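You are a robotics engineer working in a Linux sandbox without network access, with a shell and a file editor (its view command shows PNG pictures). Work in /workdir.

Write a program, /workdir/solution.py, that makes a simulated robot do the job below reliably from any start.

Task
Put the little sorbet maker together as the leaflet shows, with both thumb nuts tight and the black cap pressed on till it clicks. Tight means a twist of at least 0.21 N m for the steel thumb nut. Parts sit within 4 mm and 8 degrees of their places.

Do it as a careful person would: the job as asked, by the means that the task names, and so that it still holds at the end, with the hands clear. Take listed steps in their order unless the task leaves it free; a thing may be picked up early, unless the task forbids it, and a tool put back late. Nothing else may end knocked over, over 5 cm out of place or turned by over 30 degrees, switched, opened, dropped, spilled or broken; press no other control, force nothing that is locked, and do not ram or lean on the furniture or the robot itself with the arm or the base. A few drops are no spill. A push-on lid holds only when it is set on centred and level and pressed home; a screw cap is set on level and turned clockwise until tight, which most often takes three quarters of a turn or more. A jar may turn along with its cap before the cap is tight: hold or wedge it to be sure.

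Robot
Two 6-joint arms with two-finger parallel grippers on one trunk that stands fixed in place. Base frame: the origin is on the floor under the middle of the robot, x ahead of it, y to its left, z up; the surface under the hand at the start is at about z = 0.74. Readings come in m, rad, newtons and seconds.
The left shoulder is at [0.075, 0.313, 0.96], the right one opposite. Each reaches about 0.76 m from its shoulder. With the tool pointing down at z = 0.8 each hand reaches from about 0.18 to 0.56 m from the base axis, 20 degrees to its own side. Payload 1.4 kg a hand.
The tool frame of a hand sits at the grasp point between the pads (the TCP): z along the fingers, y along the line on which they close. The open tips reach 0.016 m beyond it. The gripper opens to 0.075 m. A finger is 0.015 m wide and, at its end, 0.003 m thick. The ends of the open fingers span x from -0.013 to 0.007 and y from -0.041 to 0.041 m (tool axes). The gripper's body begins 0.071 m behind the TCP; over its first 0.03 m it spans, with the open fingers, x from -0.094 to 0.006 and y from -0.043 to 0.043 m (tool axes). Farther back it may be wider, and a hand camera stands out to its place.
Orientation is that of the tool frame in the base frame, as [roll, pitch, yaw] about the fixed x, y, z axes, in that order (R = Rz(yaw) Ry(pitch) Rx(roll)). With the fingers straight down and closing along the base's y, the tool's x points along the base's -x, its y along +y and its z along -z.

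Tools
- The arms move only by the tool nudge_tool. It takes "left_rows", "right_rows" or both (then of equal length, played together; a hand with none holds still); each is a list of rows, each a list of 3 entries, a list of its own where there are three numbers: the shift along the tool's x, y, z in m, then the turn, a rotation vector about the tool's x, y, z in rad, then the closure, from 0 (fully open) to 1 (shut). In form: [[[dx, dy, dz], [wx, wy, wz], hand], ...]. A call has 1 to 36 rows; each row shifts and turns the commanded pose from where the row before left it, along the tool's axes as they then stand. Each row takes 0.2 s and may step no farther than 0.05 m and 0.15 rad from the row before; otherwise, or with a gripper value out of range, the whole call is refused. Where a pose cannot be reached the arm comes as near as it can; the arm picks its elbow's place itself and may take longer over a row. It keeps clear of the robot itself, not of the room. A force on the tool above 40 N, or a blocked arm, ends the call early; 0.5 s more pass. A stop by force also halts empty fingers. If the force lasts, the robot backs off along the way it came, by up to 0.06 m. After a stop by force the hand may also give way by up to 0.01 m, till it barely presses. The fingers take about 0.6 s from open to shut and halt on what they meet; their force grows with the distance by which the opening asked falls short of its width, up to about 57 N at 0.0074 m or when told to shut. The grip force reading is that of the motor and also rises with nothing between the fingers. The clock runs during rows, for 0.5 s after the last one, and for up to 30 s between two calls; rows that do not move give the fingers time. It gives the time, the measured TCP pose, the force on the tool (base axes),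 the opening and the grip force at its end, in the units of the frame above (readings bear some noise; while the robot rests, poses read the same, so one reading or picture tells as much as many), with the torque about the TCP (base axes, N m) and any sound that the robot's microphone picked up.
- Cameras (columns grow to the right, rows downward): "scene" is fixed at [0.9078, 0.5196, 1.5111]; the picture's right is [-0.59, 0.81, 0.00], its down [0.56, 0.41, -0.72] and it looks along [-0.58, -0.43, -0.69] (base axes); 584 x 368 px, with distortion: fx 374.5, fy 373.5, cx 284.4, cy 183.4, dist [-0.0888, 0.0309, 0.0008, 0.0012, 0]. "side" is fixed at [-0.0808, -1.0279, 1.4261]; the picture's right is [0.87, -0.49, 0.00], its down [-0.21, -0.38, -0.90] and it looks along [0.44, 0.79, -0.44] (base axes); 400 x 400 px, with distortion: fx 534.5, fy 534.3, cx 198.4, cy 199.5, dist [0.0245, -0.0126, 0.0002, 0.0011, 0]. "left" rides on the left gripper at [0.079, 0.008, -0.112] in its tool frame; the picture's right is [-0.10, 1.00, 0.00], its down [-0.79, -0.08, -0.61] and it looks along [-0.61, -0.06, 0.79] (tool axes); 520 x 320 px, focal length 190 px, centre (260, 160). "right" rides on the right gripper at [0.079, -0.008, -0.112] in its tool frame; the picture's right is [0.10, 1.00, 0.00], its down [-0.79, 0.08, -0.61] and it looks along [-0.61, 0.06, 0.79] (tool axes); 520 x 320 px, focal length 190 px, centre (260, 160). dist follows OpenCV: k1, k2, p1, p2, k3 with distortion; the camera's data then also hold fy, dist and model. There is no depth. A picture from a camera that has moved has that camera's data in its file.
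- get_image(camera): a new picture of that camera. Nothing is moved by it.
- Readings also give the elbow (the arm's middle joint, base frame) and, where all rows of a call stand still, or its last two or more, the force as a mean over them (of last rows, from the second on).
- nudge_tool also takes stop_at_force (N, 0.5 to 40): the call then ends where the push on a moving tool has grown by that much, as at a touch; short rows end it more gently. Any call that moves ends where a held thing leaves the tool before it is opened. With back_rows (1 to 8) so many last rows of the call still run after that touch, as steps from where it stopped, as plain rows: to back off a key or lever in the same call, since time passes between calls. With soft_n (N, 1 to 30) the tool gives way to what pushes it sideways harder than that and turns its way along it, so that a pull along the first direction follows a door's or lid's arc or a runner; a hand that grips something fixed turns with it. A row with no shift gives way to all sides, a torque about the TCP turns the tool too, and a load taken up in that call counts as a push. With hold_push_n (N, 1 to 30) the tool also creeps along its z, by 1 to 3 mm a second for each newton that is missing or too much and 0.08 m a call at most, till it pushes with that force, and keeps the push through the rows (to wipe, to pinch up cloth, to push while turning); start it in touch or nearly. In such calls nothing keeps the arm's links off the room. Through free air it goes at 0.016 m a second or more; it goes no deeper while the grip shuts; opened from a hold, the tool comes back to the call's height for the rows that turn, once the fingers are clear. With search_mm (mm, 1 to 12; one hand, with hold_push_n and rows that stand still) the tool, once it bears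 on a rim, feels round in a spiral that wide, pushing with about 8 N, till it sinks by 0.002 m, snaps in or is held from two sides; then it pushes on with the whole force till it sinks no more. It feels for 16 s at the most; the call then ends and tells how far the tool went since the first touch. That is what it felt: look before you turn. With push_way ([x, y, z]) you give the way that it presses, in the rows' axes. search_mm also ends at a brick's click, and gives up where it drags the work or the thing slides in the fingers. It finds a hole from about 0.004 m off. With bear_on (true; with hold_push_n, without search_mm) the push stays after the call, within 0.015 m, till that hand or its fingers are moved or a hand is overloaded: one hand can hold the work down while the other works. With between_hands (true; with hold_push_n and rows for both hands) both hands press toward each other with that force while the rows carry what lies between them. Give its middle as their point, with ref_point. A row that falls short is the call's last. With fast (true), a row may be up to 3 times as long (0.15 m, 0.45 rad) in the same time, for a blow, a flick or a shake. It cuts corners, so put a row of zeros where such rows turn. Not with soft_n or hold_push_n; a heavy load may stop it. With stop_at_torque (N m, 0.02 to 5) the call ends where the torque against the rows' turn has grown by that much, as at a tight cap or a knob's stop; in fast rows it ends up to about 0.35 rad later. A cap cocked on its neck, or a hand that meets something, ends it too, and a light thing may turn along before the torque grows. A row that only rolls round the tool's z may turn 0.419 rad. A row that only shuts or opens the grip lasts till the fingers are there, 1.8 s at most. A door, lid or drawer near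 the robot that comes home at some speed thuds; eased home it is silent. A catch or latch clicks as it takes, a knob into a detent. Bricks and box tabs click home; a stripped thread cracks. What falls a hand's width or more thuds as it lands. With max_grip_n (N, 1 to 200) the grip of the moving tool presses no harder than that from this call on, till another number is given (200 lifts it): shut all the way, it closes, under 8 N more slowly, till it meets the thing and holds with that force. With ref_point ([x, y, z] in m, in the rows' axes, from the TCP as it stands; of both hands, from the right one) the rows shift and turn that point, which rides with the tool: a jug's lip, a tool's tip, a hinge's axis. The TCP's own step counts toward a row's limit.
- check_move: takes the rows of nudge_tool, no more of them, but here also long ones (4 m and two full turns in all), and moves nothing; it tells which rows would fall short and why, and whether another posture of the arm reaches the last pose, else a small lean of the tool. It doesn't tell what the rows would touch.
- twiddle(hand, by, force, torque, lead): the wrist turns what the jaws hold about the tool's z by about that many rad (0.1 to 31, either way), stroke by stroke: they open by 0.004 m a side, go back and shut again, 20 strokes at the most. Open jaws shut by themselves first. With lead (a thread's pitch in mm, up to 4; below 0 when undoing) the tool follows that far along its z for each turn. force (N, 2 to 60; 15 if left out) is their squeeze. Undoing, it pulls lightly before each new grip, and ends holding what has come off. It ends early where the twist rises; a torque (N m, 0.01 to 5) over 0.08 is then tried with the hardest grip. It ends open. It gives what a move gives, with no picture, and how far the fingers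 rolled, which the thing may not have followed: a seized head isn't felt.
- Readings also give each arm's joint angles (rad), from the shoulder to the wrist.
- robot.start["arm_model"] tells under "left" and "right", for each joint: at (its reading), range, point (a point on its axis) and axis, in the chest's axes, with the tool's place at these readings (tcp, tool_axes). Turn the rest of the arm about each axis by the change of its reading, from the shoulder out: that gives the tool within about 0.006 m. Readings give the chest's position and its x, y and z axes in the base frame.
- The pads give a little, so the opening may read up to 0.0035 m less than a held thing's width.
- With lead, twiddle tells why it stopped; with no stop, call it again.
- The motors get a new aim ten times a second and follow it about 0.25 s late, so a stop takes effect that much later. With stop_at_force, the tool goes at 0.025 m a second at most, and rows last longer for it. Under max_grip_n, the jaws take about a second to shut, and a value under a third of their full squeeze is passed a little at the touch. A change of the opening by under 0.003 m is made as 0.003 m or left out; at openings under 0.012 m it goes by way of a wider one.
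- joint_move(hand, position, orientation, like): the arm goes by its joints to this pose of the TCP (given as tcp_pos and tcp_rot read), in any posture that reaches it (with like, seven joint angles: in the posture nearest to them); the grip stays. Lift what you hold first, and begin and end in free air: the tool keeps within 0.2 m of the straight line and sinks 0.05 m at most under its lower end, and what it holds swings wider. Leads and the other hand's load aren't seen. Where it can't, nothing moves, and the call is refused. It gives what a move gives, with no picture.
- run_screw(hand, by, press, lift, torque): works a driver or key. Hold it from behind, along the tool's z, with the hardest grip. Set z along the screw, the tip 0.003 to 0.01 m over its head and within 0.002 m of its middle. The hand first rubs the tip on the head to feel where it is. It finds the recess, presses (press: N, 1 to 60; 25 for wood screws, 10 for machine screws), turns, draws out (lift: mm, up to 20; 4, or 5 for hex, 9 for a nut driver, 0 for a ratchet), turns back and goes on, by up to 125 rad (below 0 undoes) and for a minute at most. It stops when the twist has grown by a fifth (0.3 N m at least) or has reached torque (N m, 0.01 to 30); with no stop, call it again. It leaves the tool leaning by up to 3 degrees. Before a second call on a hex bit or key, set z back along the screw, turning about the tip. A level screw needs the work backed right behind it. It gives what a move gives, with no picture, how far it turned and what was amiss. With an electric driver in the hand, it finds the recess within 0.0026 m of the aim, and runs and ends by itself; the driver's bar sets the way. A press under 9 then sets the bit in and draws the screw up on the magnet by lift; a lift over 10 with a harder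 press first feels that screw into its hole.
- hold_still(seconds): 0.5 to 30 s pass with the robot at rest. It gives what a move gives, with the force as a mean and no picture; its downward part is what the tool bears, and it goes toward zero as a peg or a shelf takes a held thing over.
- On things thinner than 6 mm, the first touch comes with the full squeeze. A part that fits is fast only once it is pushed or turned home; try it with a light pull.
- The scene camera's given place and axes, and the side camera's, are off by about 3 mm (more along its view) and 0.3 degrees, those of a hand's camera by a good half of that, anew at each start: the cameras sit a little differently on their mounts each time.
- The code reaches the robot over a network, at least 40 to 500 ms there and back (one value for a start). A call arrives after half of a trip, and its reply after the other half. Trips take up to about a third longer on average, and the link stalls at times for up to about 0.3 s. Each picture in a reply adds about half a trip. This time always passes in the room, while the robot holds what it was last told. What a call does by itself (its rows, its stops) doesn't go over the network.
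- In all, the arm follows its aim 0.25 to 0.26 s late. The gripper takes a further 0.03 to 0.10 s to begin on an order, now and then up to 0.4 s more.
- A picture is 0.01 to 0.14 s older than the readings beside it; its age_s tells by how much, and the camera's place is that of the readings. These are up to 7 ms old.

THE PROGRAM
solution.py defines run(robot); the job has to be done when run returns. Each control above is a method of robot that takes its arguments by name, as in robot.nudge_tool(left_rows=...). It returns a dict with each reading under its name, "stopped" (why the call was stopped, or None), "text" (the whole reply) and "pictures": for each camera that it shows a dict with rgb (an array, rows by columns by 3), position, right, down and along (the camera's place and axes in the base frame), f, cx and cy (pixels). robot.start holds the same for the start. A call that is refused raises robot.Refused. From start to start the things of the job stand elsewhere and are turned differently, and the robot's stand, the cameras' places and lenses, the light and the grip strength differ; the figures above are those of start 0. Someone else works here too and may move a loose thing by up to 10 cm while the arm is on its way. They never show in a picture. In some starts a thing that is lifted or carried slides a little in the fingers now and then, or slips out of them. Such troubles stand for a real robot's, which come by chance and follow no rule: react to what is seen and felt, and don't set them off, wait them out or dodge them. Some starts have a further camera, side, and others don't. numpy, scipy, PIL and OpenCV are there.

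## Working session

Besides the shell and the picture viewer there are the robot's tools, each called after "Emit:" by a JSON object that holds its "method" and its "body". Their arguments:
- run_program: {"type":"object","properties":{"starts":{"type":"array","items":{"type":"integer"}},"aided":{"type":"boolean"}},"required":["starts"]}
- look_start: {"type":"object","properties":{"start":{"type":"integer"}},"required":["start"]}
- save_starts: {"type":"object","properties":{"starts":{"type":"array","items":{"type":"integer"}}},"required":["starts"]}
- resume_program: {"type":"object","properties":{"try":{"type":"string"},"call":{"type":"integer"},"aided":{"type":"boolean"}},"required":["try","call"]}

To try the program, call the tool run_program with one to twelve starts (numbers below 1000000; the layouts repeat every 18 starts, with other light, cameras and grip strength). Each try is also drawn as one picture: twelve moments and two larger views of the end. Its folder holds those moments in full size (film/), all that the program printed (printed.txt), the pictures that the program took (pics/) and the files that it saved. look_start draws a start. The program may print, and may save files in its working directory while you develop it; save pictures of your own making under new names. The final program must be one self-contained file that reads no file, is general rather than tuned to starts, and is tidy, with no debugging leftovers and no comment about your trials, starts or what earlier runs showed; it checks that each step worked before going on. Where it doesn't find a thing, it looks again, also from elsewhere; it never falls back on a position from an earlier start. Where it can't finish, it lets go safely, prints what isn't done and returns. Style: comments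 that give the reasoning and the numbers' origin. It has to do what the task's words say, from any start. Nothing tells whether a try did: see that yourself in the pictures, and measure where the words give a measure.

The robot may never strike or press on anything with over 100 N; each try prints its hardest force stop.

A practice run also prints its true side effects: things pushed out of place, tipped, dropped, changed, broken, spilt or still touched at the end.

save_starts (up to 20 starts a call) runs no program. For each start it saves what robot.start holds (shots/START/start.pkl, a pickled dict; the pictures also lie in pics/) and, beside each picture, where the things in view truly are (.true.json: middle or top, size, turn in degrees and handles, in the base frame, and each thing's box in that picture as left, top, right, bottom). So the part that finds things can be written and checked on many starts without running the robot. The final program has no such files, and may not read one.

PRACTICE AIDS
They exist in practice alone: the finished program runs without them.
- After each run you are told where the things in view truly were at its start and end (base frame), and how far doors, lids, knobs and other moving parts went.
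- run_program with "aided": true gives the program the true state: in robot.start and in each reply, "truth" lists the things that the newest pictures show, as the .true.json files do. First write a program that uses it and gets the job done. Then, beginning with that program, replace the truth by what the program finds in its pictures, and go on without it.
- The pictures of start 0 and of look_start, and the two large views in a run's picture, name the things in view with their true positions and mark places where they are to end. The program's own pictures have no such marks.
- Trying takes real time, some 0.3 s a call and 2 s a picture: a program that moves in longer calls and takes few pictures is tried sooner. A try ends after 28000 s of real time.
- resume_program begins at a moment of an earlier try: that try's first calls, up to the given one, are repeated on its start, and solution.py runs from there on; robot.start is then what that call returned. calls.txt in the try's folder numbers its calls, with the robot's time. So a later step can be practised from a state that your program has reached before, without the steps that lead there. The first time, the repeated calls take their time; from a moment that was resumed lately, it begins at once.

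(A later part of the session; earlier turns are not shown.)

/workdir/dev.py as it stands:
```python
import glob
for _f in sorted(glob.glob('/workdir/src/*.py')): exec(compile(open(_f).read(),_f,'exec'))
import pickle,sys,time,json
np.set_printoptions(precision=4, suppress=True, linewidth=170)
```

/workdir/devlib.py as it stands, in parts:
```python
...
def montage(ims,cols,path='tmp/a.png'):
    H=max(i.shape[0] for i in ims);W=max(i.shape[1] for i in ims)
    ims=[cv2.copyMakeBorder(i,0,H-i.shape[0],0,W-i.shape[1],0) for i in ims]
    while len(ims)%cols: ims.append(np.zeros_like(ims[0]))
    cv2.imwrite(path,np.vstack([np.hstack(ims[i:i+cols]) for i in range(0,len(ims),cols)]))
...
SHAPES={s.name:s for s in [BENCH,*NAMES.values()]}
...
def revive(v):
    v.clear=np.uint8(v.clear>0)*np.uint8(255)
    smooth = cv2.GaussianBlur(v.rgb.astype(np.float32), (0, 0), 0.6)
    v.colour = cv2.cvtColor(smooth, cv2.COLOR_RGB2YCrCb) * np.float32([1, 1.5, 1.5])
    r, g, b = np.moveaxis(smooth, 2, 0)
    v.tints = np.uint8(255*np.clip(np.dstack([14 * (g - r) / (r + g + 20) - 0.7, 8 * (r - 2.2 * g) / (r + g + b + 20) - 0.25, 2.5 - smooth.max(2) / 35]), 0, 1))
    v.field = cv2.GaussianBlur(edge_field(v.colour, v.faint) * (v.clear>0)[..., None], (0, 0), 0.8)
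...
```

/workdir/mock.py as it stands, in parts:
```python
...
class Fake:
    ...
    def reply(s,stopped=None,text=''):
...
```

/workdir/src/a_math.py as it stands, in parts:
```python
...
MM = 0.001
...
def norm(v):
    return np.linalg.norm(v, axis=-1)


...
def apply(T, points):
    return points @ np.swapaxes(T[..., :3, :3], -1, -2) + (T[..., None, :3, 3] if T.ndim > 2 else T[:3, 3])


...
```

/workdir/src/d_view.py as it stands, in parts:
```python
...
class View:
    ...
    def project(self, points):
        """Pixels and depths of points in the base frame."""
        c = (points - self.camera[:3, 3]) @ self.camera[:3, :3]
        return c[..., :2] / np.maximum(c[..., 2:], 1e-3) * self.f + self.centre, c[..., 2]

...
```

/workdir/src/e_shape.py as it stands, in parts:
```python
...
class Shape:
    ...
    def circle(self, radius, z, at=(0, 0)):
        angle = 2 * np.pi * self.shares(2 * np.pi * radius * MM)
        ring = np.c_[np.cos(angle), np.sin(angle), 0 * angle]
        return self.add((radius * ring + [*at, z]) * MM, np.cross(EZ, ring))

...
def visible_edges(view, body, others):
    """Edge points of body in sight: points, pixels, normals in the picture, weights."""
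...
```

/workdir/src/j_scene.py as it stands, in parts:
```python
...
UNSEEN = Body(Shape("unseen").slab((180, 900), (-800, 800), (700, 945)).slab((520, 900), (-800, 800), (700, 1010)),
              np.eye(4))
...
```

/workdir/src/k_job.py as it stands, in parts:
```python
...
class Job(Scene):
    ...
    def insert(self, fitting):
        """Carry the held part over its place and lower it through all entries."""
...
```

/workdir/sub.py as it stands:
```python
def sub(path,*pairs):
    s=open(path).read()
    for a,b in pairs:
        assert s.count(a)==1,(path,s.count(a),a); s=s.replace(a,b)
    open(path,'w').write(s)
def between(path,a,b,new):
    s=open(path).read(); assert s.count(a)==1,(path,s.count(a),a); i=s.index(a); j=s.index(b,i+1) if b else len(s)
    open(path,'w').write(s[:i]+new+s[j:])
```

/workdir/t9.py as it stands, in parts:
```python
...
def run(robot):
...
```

```bash
cd /workdir; F='s/; the commanded pose.*//'; sed -n '613,680p' runs/019_start27/log.txt | grep -vE "measured (can|lid|bridge)|T [0-9]+ (can|lid|bridge)|trim" | cut -c1-170 | sed "$F"; grep -h -A40 "tighten grip" runs/019_start27/log.txt | grep -E "tighten|tight |T .* (nut|pail)" | sed -E 's/work [-0-9.]+ \[[^]]*\]//' | cut -c1-130 | tail -62
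```

```text
cap left 3.4 direct True width 22.0 pitch 30 t 1490.6
  sighted cap [0.5, -1.8, -1.1, 0.2, 0.0, -0.0] 0.57 42
[112]  sighted pail [0.4, -0.7, 0.3, -0.5, 1.0, -14.7] 0.72 245
[113]  sighted cap [0.5, -2.2, -1.4, 0.2, 0.0, -0.0] 0.65 83
[114]   arrive [-0.5, 1.1, 0.5, 3.1, 1.3, -0.2] [0.8, -2.3, 1.3, 4.2, 1.6, 1.8] [0.7, 1.3, -2.5, 1.4, 0.5, -0.3]
  at pick [-0.5, 0.4, -1.0] [0.5, -0.4, 1.0, 2.3, 0.1, 0.3]
  closed [-0.5, -0.5, 0.1, -0.3, 2.1, -0.2] 0.0211 55.5
  lifted [-1.2, -0.3, -3.9, -0.9, 4.6, 2.3] 0.0211 [-0.3, 0.1, -2.9]
      T 662 cap [0.497, 0.027, 0.781] -119.0 0 [0.771, 0.791]
  grip [-0.5, -0.5, 1.0, 0.1, -0.6, -0.0] 0.48 17 0.0211
  slid? [-0.5, -2.4, 1.2, -126.1, -18.9, 0.4] 0.59 17
[115]      T 664 cap [0.283, 0.014, 1.02] -67.0 7 [1.008, 1.032]
  sighted pail [0.4, -0.3, -0.0, -1.4, -0.5, 8.1] 0.73 307
[116]  grip [-0.1, 0.0, 0.3, 0.1, -0.3, -0.0] 0.5 17 0.0211
  slid? [-1.7, -1.2, -1.5, -1.9, 266.2, -3.6] 0.6 17
[117]  observer options 50 [ 0.27  0.5  -0.41  1.37  0.47  1.65] [104.1, -29.2, 211.2] 1.3
      T 668 cap [0.316, -0.034, 0.986] -65.0 9 [0.974, 0.997]
  grip [-0.1, 0.2, 0.2, -0.2, -0.9, 0.0] 0.37 17 0.0211
  slid? [4.0, 0.2, -0.2, 59.5, -238.4, 4.1] 0.59 17
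[118]  sighted pail [-0.5, -0.4, 0.4, -1.8, 1.6, -0.0] 0.8 161
[119]  measured cap [0.7, 0.1, -0.3, -0.6, 0.2, -0.1] 0.36 51 [-4.3, -1.9, 233.3, -277.7, 11.1, -1826.3]
  measured pail [-0.1, -0.1, 0.3, -0.5, 0.8, 8.4] 0.84 380 ([322.4, -34.1, 739.6], 0.9, [-0.4, -1.4, 1.2, 0.7, -3.8, -7.6])
  measured dasher [-0.1, -0.6, 0.3, 0.4, 0.7, 8.8] 0.57 39 [-0.4, -0.0, 18.0, -0.8, -0.3, -4.1]
  measured nut [-0.2, -0.8, 0.3, -0.4, 0.8, 11.2] 0.76 20 [98.1, -0.1, 184.0, -0.0, -0.0, -909.5]
  measured nut [0.4, 0.8, 0.3, -0.5, 0.8, 11.6] 0.78 34 [-98.2, -0.0, 184.1, 0.0, -0.0, 2048.6]
  measured crank [-0.0, -0.9, 0.5, -29.0, 12.0, 18.2] 0.51 328 [-0.4, 0.4, 184.2, 28.5, 28.1, -1541.2]
[120]   arrive [0.2, 0.1, -0.3, -1.3, -0.2, -1.2] [1.0, -1.1, 2.8, -3.2, -1.4, 1.8] [0.5, 0.9, -2.0, 0.4, 0.6, -0.2]
      T 671 cap [0.315, -0.034, 0.973] -66.0 5 [0.962, 0.984]
  grip [0.2, 0.0, 0.1, 0.3, 1.2, -0.0] 0.49 17 0.0211
  slid? [-2.2, 0.7, 0.5, 29.4, 162.5, 7.1] 0.62 17
[121]  sighted pail [-0.2, 0.4, -0.4, -0.3, 1.6, -0.2] 0.82 201
[122]  measured cap [0.5, -0.2, -0.3, 0.2, 0.7, -0.0] 0.48 50 [1.1, 0.3, 218.6, 171.2, -82.6, -1824.6]
  measured pail [-0.2, 0.1, 0.3, -0.2, 1.5, 2.0] 0.82 399 ([322.3, -33.5, 739.4], 1.5, [-0.1, -0.5, 1.0, 1.5, -4.0, 0.3])
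  measured dasher [-0.3, -0.4, 0.3, 0.5, 1.3, 2.7] 0.52 24 [-0.2, -0.1, 18.0, -0.7, -0.1, -3.7]
  measured nut [0.1, -0.0, 0.4, -0.2, 1.5, 5.9] 0.7 12 [98.0, -0.2, 184.0, 0.1, -0.0, -908.4]
  measured nut [0.2, 0.3, 0.1, -0.2, 1.5, 4.4] 0.76 46 [-98.2, -0.0, 184.0, 0.0, -0.0, 2047.8]
  measured crank [-0.0, -0.8, 0.4, -32.4, 8.2, 14.3] 0.52 333 [-0.4, 0.5, 184.1, 25.7, 33.6, -1538.6]
  dip crank 30.0 [[0.5, -0.8, -2.7]] [-0.5, 0.2, 2.2]
  dip crank 30.0 [[1.0, -0.9, -4.1]] [-4.6, 5.4, -0.7]
  press 4 6.2 [1.9, -1.8, 6.5, -15.1, -19.9, -1.5] [0.4, -1.5, 6.3]
  press 8 5.3 [1.5, -1.6, 5.6, -12.1, -18.9, -3.7] [-1.8, 2.9, 7.3]
  press 12 4.3 [-0.5, -1.4, 4.7, -7.2, -15.4, -8.3] [0.5, -0.8, 13.9]
  press 16 3.0 [-0.4, 0.5, 3.4, -5.5, -12.9, -5.7] [-1.3, 0.1, 16.0]
  press 20 1.1 [-1.2, 1.3, 1.6, 1.3, -9.2, -5.2] [-1.0, 2.0, 18.4]
  press 24 -3.9 [-3.1, 1.7, -3.3, 12.0, -0.5, -11.4] [0.8, -2.4, 23.0]
  press 28 -4.9 [-3.1, 2.9, -4.2, 16.9, 2.8, -10.1] [-0.1, -0.1, 25.4]
  press 32 -5.6 [-4.8, 2.3, -4.9, 18.5, 4.3, -11.5] [1.3, -1.5, 30.8]
  press 36 -6.6 [-5.8, 2.8, -5.8, 21.9, 8.3, -14.4] [1.8, -3.0, 34.8]
Trouble: the cap has not clicked t 1564.6
cap right 0.6 direct True width 22.0 pitch 54 t 1577.9
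      T 699 dasher [0.322, -0.038, 0.856] -20.0 0 [0.758, 0.954]
      T 699 crank [0.334, -0.005, 0.954] 70.0 4 [0.918, 0.991]
      T 699 cap [0.256, -0.01, 0.934] -88.0 86 [0.919, 0.949]
  sighted cap [-7.7, -10.1, -0.5, -0.7, -10.8, 0.6] 0.34 56
[124]Trouble: the cap is not where it was t 1584.9
  locate cap 0.02 [-60.2, 102.7, -202.4, 39.9, 363.5, -1415.3] 0.3393621340574551
[125]  locate cap 0.13 [-90.6, 5.4, -190.1, -988.6, 957.6, -1155.7] 0.18063996042002636
    tight 7.0 4.7  tq [230.0, 0.0, 360.0] [-2.5, 0.9, 0.4] open 0.0244 33.0
    tight 8.5 6.0  tq [-150.0, -190.0, 440.0] [-3.6, 4.9, -0.3] open 0.0244 33.2
      T 334 nut [0.23, -0.002, 0.932] 29.0 0 [0.923, 0.941]
    tight 10.0 7.5  tq [-50.0, -140.0, 480.0] [-0.2, -0.1, 0.5] open 0.0244 33.0
    tight 11.5 8.4  tq [280.0, -60.0, 570.0] [-1.7, 1.2, 1.5] open 0.0244 33.2
      T 337 nut [0.23, -0.002, 0.932] 27.0 0 [0.923, 0.941]
    tight 13.0 9.8  tq [-230.0, -160.0, 550.0] [-3.5, 4.4, 0.4] open 0.0244 33.0
    tight 14.5 10.9  tq [200.0, -40.0, 580.0] [-1.2, 2.0, 0.1] open 0.0244 32.8
      T 340 nut [0.23, -0.002, 0.932] 25.0 0 [0.923, 0.941]
    tight 16.0 12.2  tq [190.0, -90.0, 660.0] [-3.0, 2.2, 0.3] open 0.0244 33.1
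    tight 17.5 13.4  tq [250.0, -70.0, 620.0] [-0.8, 1.6, 0.1] open 0.0244 33.7
      T 343 nut [0.23, -0.002, 0.932] 23.0 0 [0.923, 0.941]
    tight 19.0 14.7  tq [80.0, -100.0, 650.0] [-2.9, 2.9, -0.5] open 0.0248 33.0
    tight 20.5 16.0  tq [230.0, -100.0, 750.0] [-2.6, 3.2, 0.5] open 0.0248 33.2
      T 346 nut [0.23, -0.002, 0.932] 20.0 0 [0.923, 0.941]
    tight 22.0 17.0  tq [220.0, -60.0, 740.0] [-3.0, 4.0, 0.2] open 0.0248 33.8
    tight 23.5 18.5  tq [100.0, -40.0, 760.0] [-2.7, 4.8, 0.7] open 0.0248 33.8
      T 349 nut [0.23, -0.002, 0.932] 18.0 0 [0.923, 0.941]
      T 351 nut [0.23, -0.001, 0.932] 18.0 0 [0.923, 0.941]
  tighten grip 20 axis [0.6, -0.1, -0.8]
      T 499 nut [0.413, -0.071, 0.932] -12.0 0 [0.923, 0.941]
    tight 1.0 0.2  tq [60.0, 40.0, 90.0] [0.2, -0.1, 0.2] open 0.0248 16.5
    tight 2.5 0.8  tq [50.0, 10.0, 310.0] [-0.2, -1.5, 0.2] open 0.0248 16.3
      T 503 nut [0.413, -0.071, 0.932] -13.0 0 [0.923, 0.941]
    tight 4.0 2.3  tq [50.0, 90.0, 280.0] [2.2, -5.6, 2.9] open 0.0248 17.0
    tight 5.5 3.3  tq [90.0, 20.0, 350.0] [1.1, -3.2, 2.4] open 0.0248 16.6
      T 506 nut [0.413, -0.072, 0.932] -15.0 0 [0.923, 0.941]
    tight 7.0 4.9  tq [70.0, 80.0, 330.0] [1.4, -5.4, 2.6] open 0.0248 16.2
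    tight 8.5 6.2  tq [20.0, 110.0, 390.0] [2.0, -4.7, 2.2] open 0.0248 17.5
      T 509 nut [0.413, -0.072, 0.932] -17.0 0 [0.923, 0.941]
    tight 10.0 7.5  tq [20.0, 60.0, 380.0] [2.5, -5.0, 3.2] open 0.0252 18.3
    tight 11.5 9.0  tq [-110.0, -10.0, 490.0] [-2.1, 1.7, -0.1] open 0.0252 19.7
      T 512 nut [0.413, -0.072, 0.932] -18.0 0 [0.923, 0.941]
    tight 13.0 10.3  tq [30.0, 70.0, 440.0] [2.8, -5.7, 1.9] open 0.0255 19.9
    tight 14.5 11.9  tq [40.0, 110.0, 410.0] [2.1, -5.1, 2.4] open 0.0255 22.1
      T 515 nut [0.413, -0.072, 0.932] -19.0 0 [0.923, 0.941]
    tight 16.0 12.9  tq [50.0, 120.0, 490.0] [1.9, -5.6, 1.8] open 0.0259 22.4
    tight 17.5 14.4  tq [-30.0, 60.0, 450.0] [-0.9, -1.5, 0.4] open 0.0259 23.5
    tight 19.0 16.1  tq [-10.0, 130.0, 420.0] [1.1, -2.7, 0.8] open 0.0263 23.1
      T 521 nut [0.413, -0.072, 0.932] -20.0 0 [0.923, 0.941]
      T 551 nut [0.413, -0.072, 0.932] -39.0 0 [0.923, 0.941]
  tighten grip 200 axis [0.1, 0.6, -0.8]
    tight 1.0 -0.5  tq [-50.0, -130.0, 340.0] [0.1, -0.1, 0.6] open 0.0252 52.6
    tight 2.5 -0.2  tq [50.0, 80.0, 710.0] [4.2, -0.5, 1.8] open 0.0252 52.9
    tight 4.0 0.4  tq [160.0, 290.0, 900.0] [7.2, -0.7, 2.6] open 0.0252 52.6
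    tight 5.5 1.5  tq [0.0, 150.0, 920.0] [3.3, -1.6, 1.2] open 0.0252 53.8
      T 561 nut [0.413, -0.072, 0.932] -40.0 0 [0.923, 0.941]
    tight 7.0 2.8  tq [-20.0, 460.0, 1200.0] [9.8, -1.4, 3.5] open 0.0252 54.7
    tight 8.5 4.6  tq [-70.0, 310.0, 1030.0] [6.5, -0.4, 2.3] open 0.0255 55.5
      T 564 nut [0.413, -0.072, 0.932] -41.0 0 [0.923, 0.941]
    tight 10.0 5.7  tq [-90.0, 340.0, 1020.0] [5.9, -1.0, 2.3] open 0.0255 56.0
    tight 11.5 7.1  tq [-30.0, 330.0, 1020.0] [5.8, -1.8, 2.7] open 0.0255 56.3
      T 567 nut [0.413, -0.072, 0.932] -43.0 0 [0.923, 0.941]
      T 567 nut [0.23, 0.0, 0.932] 18.0 0 [0.923, 0.941]
    tight 13.0 8.7  tq [-140.0, 180.0, 960.0] [5.4, -0.4, 2.5] open 0.0259 56.4
    tight 14.5 10.1  tq [-90.0, 190.0, 970.0] [4.0, -0.6, 1.9] open 0.0259 55.6
      T 570 pail [0.322, -0.036, 0.838] 158.0 0 [0.74, 0.937]
      T 570 nut [0.413, -0.072, 0.932] -44.0 0 [0.923, 0.941]
    tight 16.0 11.5  tq [-110.0, 180.0, 930.0] [4.5, -2.0, 3.1] open 0.0263 56.3
    tight 17.5 12.8  tq [-110.0, 190.0, 940.0] [5.1, -0.8, 1.8] open 0.0263 56.1
      T 573 nut [0.413, -0.072, 0.932] -45.0 0 [0.923, 0.941]
      T 575 nut [0.413, -0.072, 0.932] -46.0 0 [0.923, 0.941]
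```

```bash
cd /workdir; F='s/; the commanded pose.*//'; sed -n '228,346p' runs/019_start23/log.txt | grep -vE "measured (can|lid|bridge|dash)|T [0-9]+ (can|lid|bridge|dash)|trim" | cut -c1-250 | sed "$F" | tail -62
```

```text
  at pick [1.4, -1.0, 1.1] [-1.5, 1.3, -1.4, 13.9, 8.0, -2.0]
  closed [0.3, 0.1, -0.4, 13.2, 4.8, -3.4] 0.0244 51.6
  lifted [0.6, -0.8, 0.2, 5.9, -6.6, -4.7] 0.0244 [-0.7, 0.0, -4.8]
      T 234 nut [0.364, 0.171, 0.794] 132.0 1 [0.785, 0.803]
  grip [0.0, -0.1, -0.7, 0.3, -5.0, 0.1] 0.57 31 0.0244
  slid? [-2.6, 0.6, -4.0, -25.4, 254.4, -20.4] 0.73 42
[62]      T 236 nut [0.325, 0.144, 1.01] 153.0 16 [0.998, 1.023]
  sighted pail [-2.0, -1.5, -0.3, -1.3, -0.3, -2.1] 0.54 104
[63]  grip [0.1, -0.0, 1.6, 1.7, -3.1, -0.6] 0.49 41 0.0244
  slid? [-6.8, 11.1, -5.2, -194.6, 63.7, 38.5] 0.5 73
[64]  observer options 23 [ 0.32  0.54 -0.84  1.36  0.56  1.48] [-24.2, -103.7, 318.1] 2.0
      T 240 nut [0.393, 0.038, 0.965] 154.0 14 [0.952, 0.979]
  grip [-0.1, 0.2, 0.4, 2.2, -2.7, 0.1] 0.51 39 0.0244
  slid? [-4.2, -5.3, 1.7, 77.4, -167.9, 7.4] 0.41 31
[65]  sighted pail [2.6, 0.1, -0.2, -0.3, -2.7, -0.7] 0.63 149
[66]  measured nut [-0.1, 0.2, 0.1, 1.1, -1.3, 0.0] 0.51 39 [92.8, 1.5, 216.0, -10.0, 7.7, -522.8]
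  measured pail [0.6, -0.1, 0.2, -1.1, -0.7, 2.2] 0.71 280 ([414.9, -52.9, 739.0], 1.3, [-0.5, -1.6, -0.1, -2.3, -3.2, 2.1])
[67]   arrive [-0.4, 0.1, -0.3, 2.3, -4.9, 2.9] [-2.3, 2.6, -0.3, 5.9, 5.5, -10.2] [2.3, 1.1, -0.5, -2.2, 2.4, 2.6]
      T 243 nut [0.395, 0.044, 0.951] 154.0 14 [0.937, 0.964]
  grip [0.1, -0.2, -0.1, 0.0, -2.2, 0.0] 0.44 40 0.0244
  slid? [8.7, 4.9, 0.9, 55.6, -129.0, -13.3] 0.77 31
[68]  sighted pail [-1.0, -0.7, 0.2, -1.1, -3.6, -5.1] 0.62 166
[69]      T 244 nut [0.395, 0.044, 0.95] 154.0 14 [0.937, 0.964]
  measured nut [0.2, -0.1, 0.0, -0.1, -0.0, -0.1] 0.69 39 [102.6, -9.8, 202.0, -120.2, -85.3, -529.7]
  measured pail [0.6, -0.0, 0.1, -1.9, -1.8, 0.4] 0.68 284 ([414.1, -53.5, 739.3], 2.6, [-1.4, -3.4, 0.2, 0.2, -3.1, 0.4])
  dip pail 197.0 [[2.9, 3.8, -1.3]] [-1.6, 3.9, 2.2]
  dip pail 197.0 [[2.9, 3.8, -1.3]] [-2.0, 0.0, 4.0]
  felt [-4.4, -7.4, -12.1, -34.1, 33.4, -5.6]
  sink pail 197.0 -14.6
   stroke 0 0 121 h 183.6 [-6.0, -6.5, 10.8, 44.5, -44.5, -17.0] off [-18.8, -2.9, -0.5] tq [-10.0, -70.0, 40.0] open 0.0248 22.1
   >> 591.6 None ['heard: thud'] ['heard']
      T 261 pail [0.399, -0.053, 0.838] -87.0 0 [0.74, 0.937]
      T 261 nut [0.256, 0.153, 0.753] 30.0 50 [0.733, 0.772]
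   stroke 1 120 152 h 183.5 [89.5, 413.7, -594.2, 926.5, -235.6, 947.1] off [-9.5, 8.6, 2.2] tq [30.0, 120.0, 70.0] open 0.0108 0.1
      T 264 pail [0.4, -0.053, 0.838] -88.0 0 [0.74, 0.937]
      T 264 nut [0.248, 0.149, 0.752] 30.0 49 [0.733, 0.771]
   stroke 2 151 152 h 183.5 [92.5, 412.1, -594.8, 938.6, -226.7, 954.5] off [-9.1, 13.1, 2.3] tq [100.0, 30.0, -30.0] open 0.0198 0.1
   stroke 3 151 151 h 183.5 [95.8, 411.6, -579.8, 931.7, -232.0, 939.8] off [-11.0, 14.5, -0.3] tq [110.0, 80.0, 10.0] open 0.0202 0.0
      T 270 pail [0.4, -0.052, 0.838] -88.0 0 [0.74, 0.937]
   stroke 4 151 151 h 183.5 [95.9, 409.1, -577.7, 941.9, -227.2, 935.0] off [-13.6, 16.2, 0.2] tq [50.0, 50.0, -10.0] open 0.0284 0.0
      T 273 pail [0.4, -0.052, 0.838] -89.0 0 [0.74, 0.937]
   stroke 5 151 151 h 183.5 [96.0, 409.4, -577.9, 930.9, -228.2, 937.6] off [-11.2, 15.2, -0.3] tq [90.0, 30.0, 0.0] open 0.0208 0.1
   stroke 6 151 151 h 183.5 [97.6, 409.1, -576.6, 929.7, -229.5, 941.4] off [-10.7, 15.5, -0.4] tq [120.0, 70.0, -10.0] open 0.0202 0.0
      T 279 pail [0.401, -0.052, 0.838] -89.0 0 [0.74, 0.937]
   stroke 7 151 151 h 183.5 [97.1, 408.0, -577.1, 930.2, -227.3, 941.6] off [-10.8, 15.6, -0.1] tq [110.0, 30.0, -50.0] open 0.0242 0.1
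   stroke 8 151 151 h 183.5 [98.2, 404.7, -574.0, 925.5, -224.0, 936.8] off [-10.3, 16.5, -0.1] tq [100.0, 90.0, 30.0] open 0.0218 0.2
   stroke 9 151 151 h 183.5 [98.5, 406.8, -577.3, 935.0, -223.9, 942.8] off [-11.2, 16.9, 0.3] tq [140.0, 60.0, 0.0] open 0.0288 0.1
      T 288 pail [0.401, -0.052, 0.838] -90.0 0 [0.74, 0.937]
   stroke 10 151 151 h 183.5 [97.7, 404.0, -572.1, 923.7, -225.8, 938.1] off [-10.4, 16.0, -0.0] tq [40.0, 140.0, 10.0] open 0.0206 0.1
   stroke 11 151 151 h 183.5 [95.0, 404.5, -574.4, 924.5, -223.2, 940.4] off [-10.5, 15.3, -0.1] tq [-10.0, 60.0, 10.0] open 0.0208 0.1
   stroke 12 151 151 h 183.5 [98.1, 403.2, -571.3, 923.0, -224.1, 941.4] off [-10.1, 16.3, -0.1] tq [180.0, 70.0, -10.0] open 0.0204 0.0
      T 297 pail [0.402, -0.052, 0.838] -90.0 0 [0.74, 0.937]
   stroke 13 151 151 h 183.5 [96.4, 405.0, -574.1, 924.6, -222.9, 947.1] off [-10.0, 15.7, -0.3] tq [-10.0, 40.0, -40.0] open 0.0164 0.1
   stroke 14 151 151 h 183.5 [97.0, 403.7, -572.5, 922.3, -222.1, 940.4] off [-10.0, 16.1, -0.3] tq [120.0, 80.0, 0.0] open 0.0204 0.1
      T 303 pail [0.402, -0.051, 0.838] -90.0 0 [0.74, 0.937]
   stroke 15 151 151 h 183.5 [95.2, 404.5, -574.7, 924.6, -221.6, 942.9] off [-10.3, 15.5, -0.2] tq [10.0, 30.0, -20.0] open 0.0216 0.0
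      T 306 pail [0.402, -0.051, 0.838] -91.0 0 [0.74, 0.937]
   stroke 16 151 151 h 183.5 [95.6, 403.0, -572.7, 928.6, -220.5, 938.6] off [-11.6, 16.4, 0.1] tq [140.0, 30.0, -40.0] open 0.0312 0.0
   stroke 17 151 151 h 183.5 [94.3, 401.6, -572.3, 922.4, -219.9, 940.9] off [-10.6, 15.5, 0.2] tq [0.0, 80.0, 0.0] open 0.0212 0.0
   stroke 18 151 151 h 183.5 [95.7, 402.0, -571.7, 925.5, -219.9, 941.1] off [-11.0, 16.3, 0.0] tq [40.0, 100.0, 70.0] open 0.0332 0.0
      T 315 pail [0.403, -0.051, 0.838] -91.0 0 [0.74, 0.937]
   stroke 19 151 151 h 183.5 [96.5, 402.4, -572.6, 923.0, -221.2, 945.1] off [-10.0, 16.0, 0.1] tq [30.0, 20.0, -30.0] open 0.0252 0.0
```

```bash
cd /workdir
cat tmp/r2.py; python3 - <<'E'
import sys; sys.path.insert(0,'/workdir')
from sub import *
between('devlib.py','def shots_of(run):','def state_of','''def _stream(path,cls=pickle.Unpickler):
    f=open(path,'rb')
    while True:
        try: yield cls(f).load()
        except EOFError: return
class _U(pickle.Unpickler):
    def persistent_load(s,p): return None if p[0]=='robot' else {**SHAPES,'unseen':UNSEEN.shape}[p[1]] if p[0]=='shape' else globals()[p[1]]
def shots_of(run,which=None):
    out={}
    for k,s in enumerate(_stream(f'/workdir/runs/{run}/shots.pks',_U)):
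        if which is None or (which(s) if callable(which) else k in which):
            for v in s[0]:
                v.rgb=cv2.imdecode(v.rgb,1); v.clear=cv2.imdecode(v.clear,0); revive(v)
            out[k]=s
    return out
def log_of(run):
    L=list(_stream(f'/workdir/runs/{run}/log.pks')); return L[0],L[1:]
''')
E
cat > tmp/r2.py <<'E'
import sys; sys.path.insert(0,'/workdir')
from devlib import *
# r2.py run:shot[:radius mm] ... -> tmp/a.png (plain | overlay) centred on the first body
ims=[]
for a in sys.argv[1:]:
    p=a.split(':'); run,k=p[0],int(p[1]); run=run if '_' in run else glob.glob(f'runs/*_start{run}')[-1][5:] if 0 else run
    views,bodies,others,cams=shots_of(run,[k])[k]
    for i,v in enumerate(views):
        if cams: v.camera=cams[i]
        b=bodies[0]; r=(float(p[2])*MM if len(p)>2 else max(norm(b.shape.high-b.shape.low)*.7,.03)); u,d=v.project(apply(b.pose,b.shape.middle)); kk=min(r/d*v.f,160)
        S=300; M=np.array([[-2*kk/S,0,u[0]+kk],[0,-2*kk/S,u[1]+kk]]); im=cv2.warpAffine(v.rgb[...,::-1],M,(S,S),flags=cv2.INTER_CUBIC|cv2.WARP_INVERSE_MAP); o=im.copy()
        for bb,c in zip(bodies,[(255,0,255)]+[(255,255,0),(0,255,255),(0,0,255)]*5):
            for q in visible_edges(v,bb,[x for x in (*bodies,*others) if x is not bb])[1]:
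                cv2.circle(o,tuple(np.round((u+kk-q)*S/(2*kk)*4).astype(int)),4,c,-1,cv2.LINE_AA,2)
        cv2.putText(im,'%s %d %.2f'%(run[-2:],k,b.score),(3,14),0,.45,(0,255,255)); ims+=[im,o]
montage(ims,6)
E
python3 tmp/r2.py 019_start23:{62,63,66,67,69} 019_start25:{69,74,88} 019_start28:{56,60}
```

```text
import sys; sys.path.insert(0,'/workdir')
from devlib import *
S=shots_of(sys.argv[1]); ims=[]
if len(sys.argv)==2:
    for k,(V,B,O) in enumerate(S): print(k,B[0].shape.name,len(V),'%.2f'%B[0].score,end=' | ')
for k in map(int,sys.argv[2:]):
    V,B,O=S[k]
    for v in V:
        c=apply(B[0].pose,B[0].shape.middle); r=max(.03,norm(B[0].shape.high-B[0].shape.low)*.55); u,d=v.project(c); r=r/d*v.f
        lo=np.clip(u-r,0,[500,300]).astype(int); hi=np.clip(u+r,20,[520,320]).astype(int)
        for d in (False,True): ims.append(overlay(v,B,box=[*lo,*hi],others=O,size=400,draw=d))
if ims: montage(ims,4)
```

View /workdir/tmp/a.png

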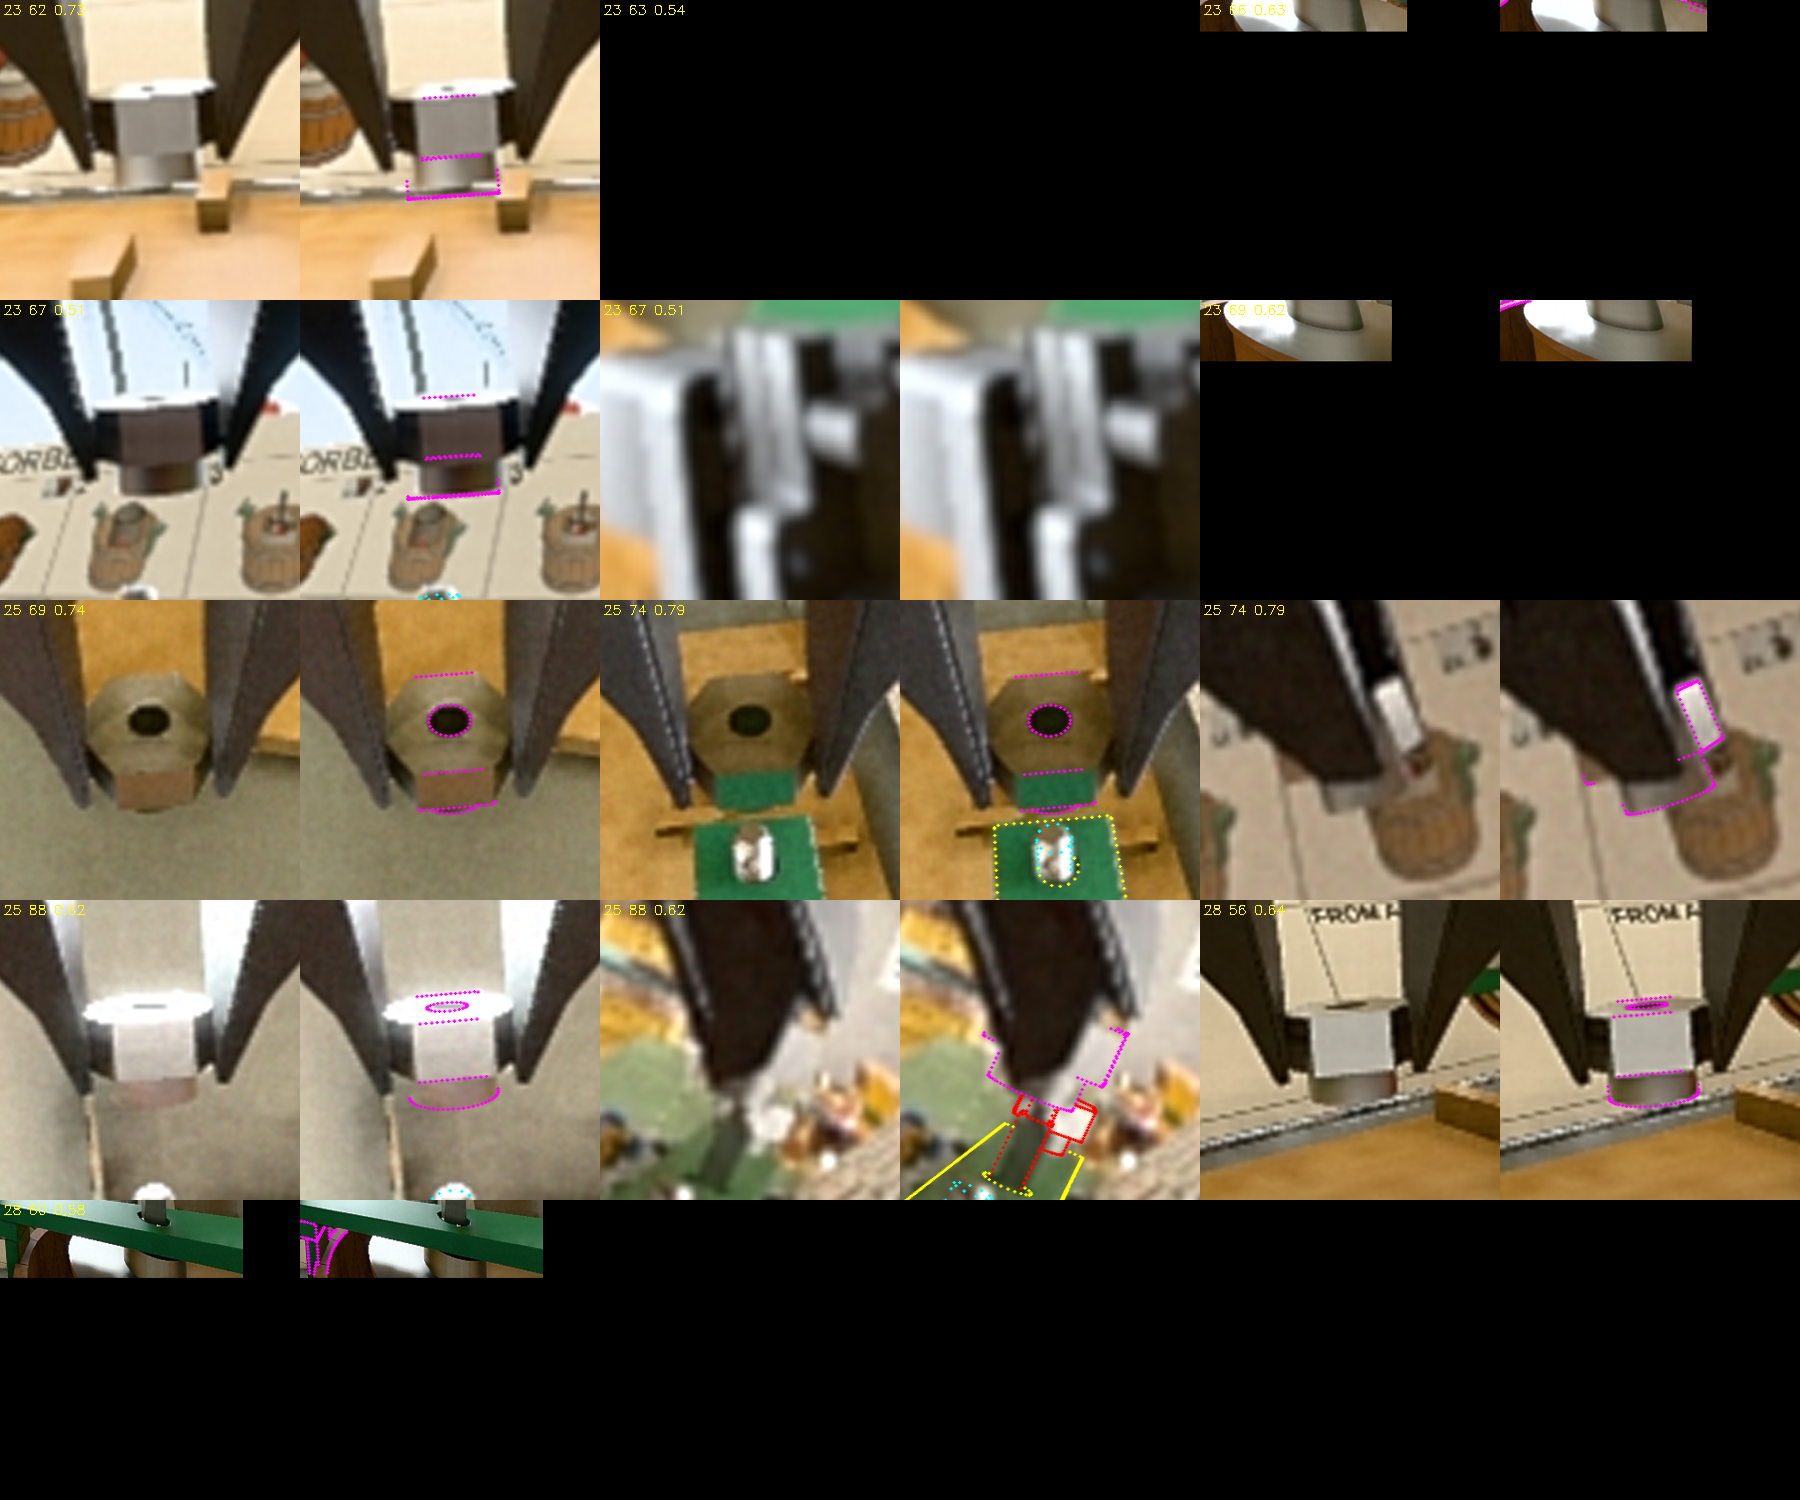

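```bash
cd /workdir && ls && wc -l src/*.py rec.py t9.py
```

```text
__pycache__
ba0.py
base.py
build.sh
dev.py
devlib.py
fit0.py
kin.py
mock.py
mont.py
pics
rec.py
runs
shots
solution.py
src
src_bak1
start0
sub.py
t1.py
t2.py
t3.py
t4.py
t5.py
t6.py
t7.py
t8.py
t9.py
tmp
up.py
   116 src/a_math.py
    74 src/b_kin.py
   185 src/c_arm.py
   231 src/d_view.py
   204 src/e_shape.py
    85 src/f_parts.py
   224 src/g_fit.py
    67 src/h_find.py
   119 src/h_plan.py
   137 src/i_grasp.py
   287 src/j_scene.py
   497 src/k_job.py
    50 rec.py
    33 t9.py
  2309 total
```

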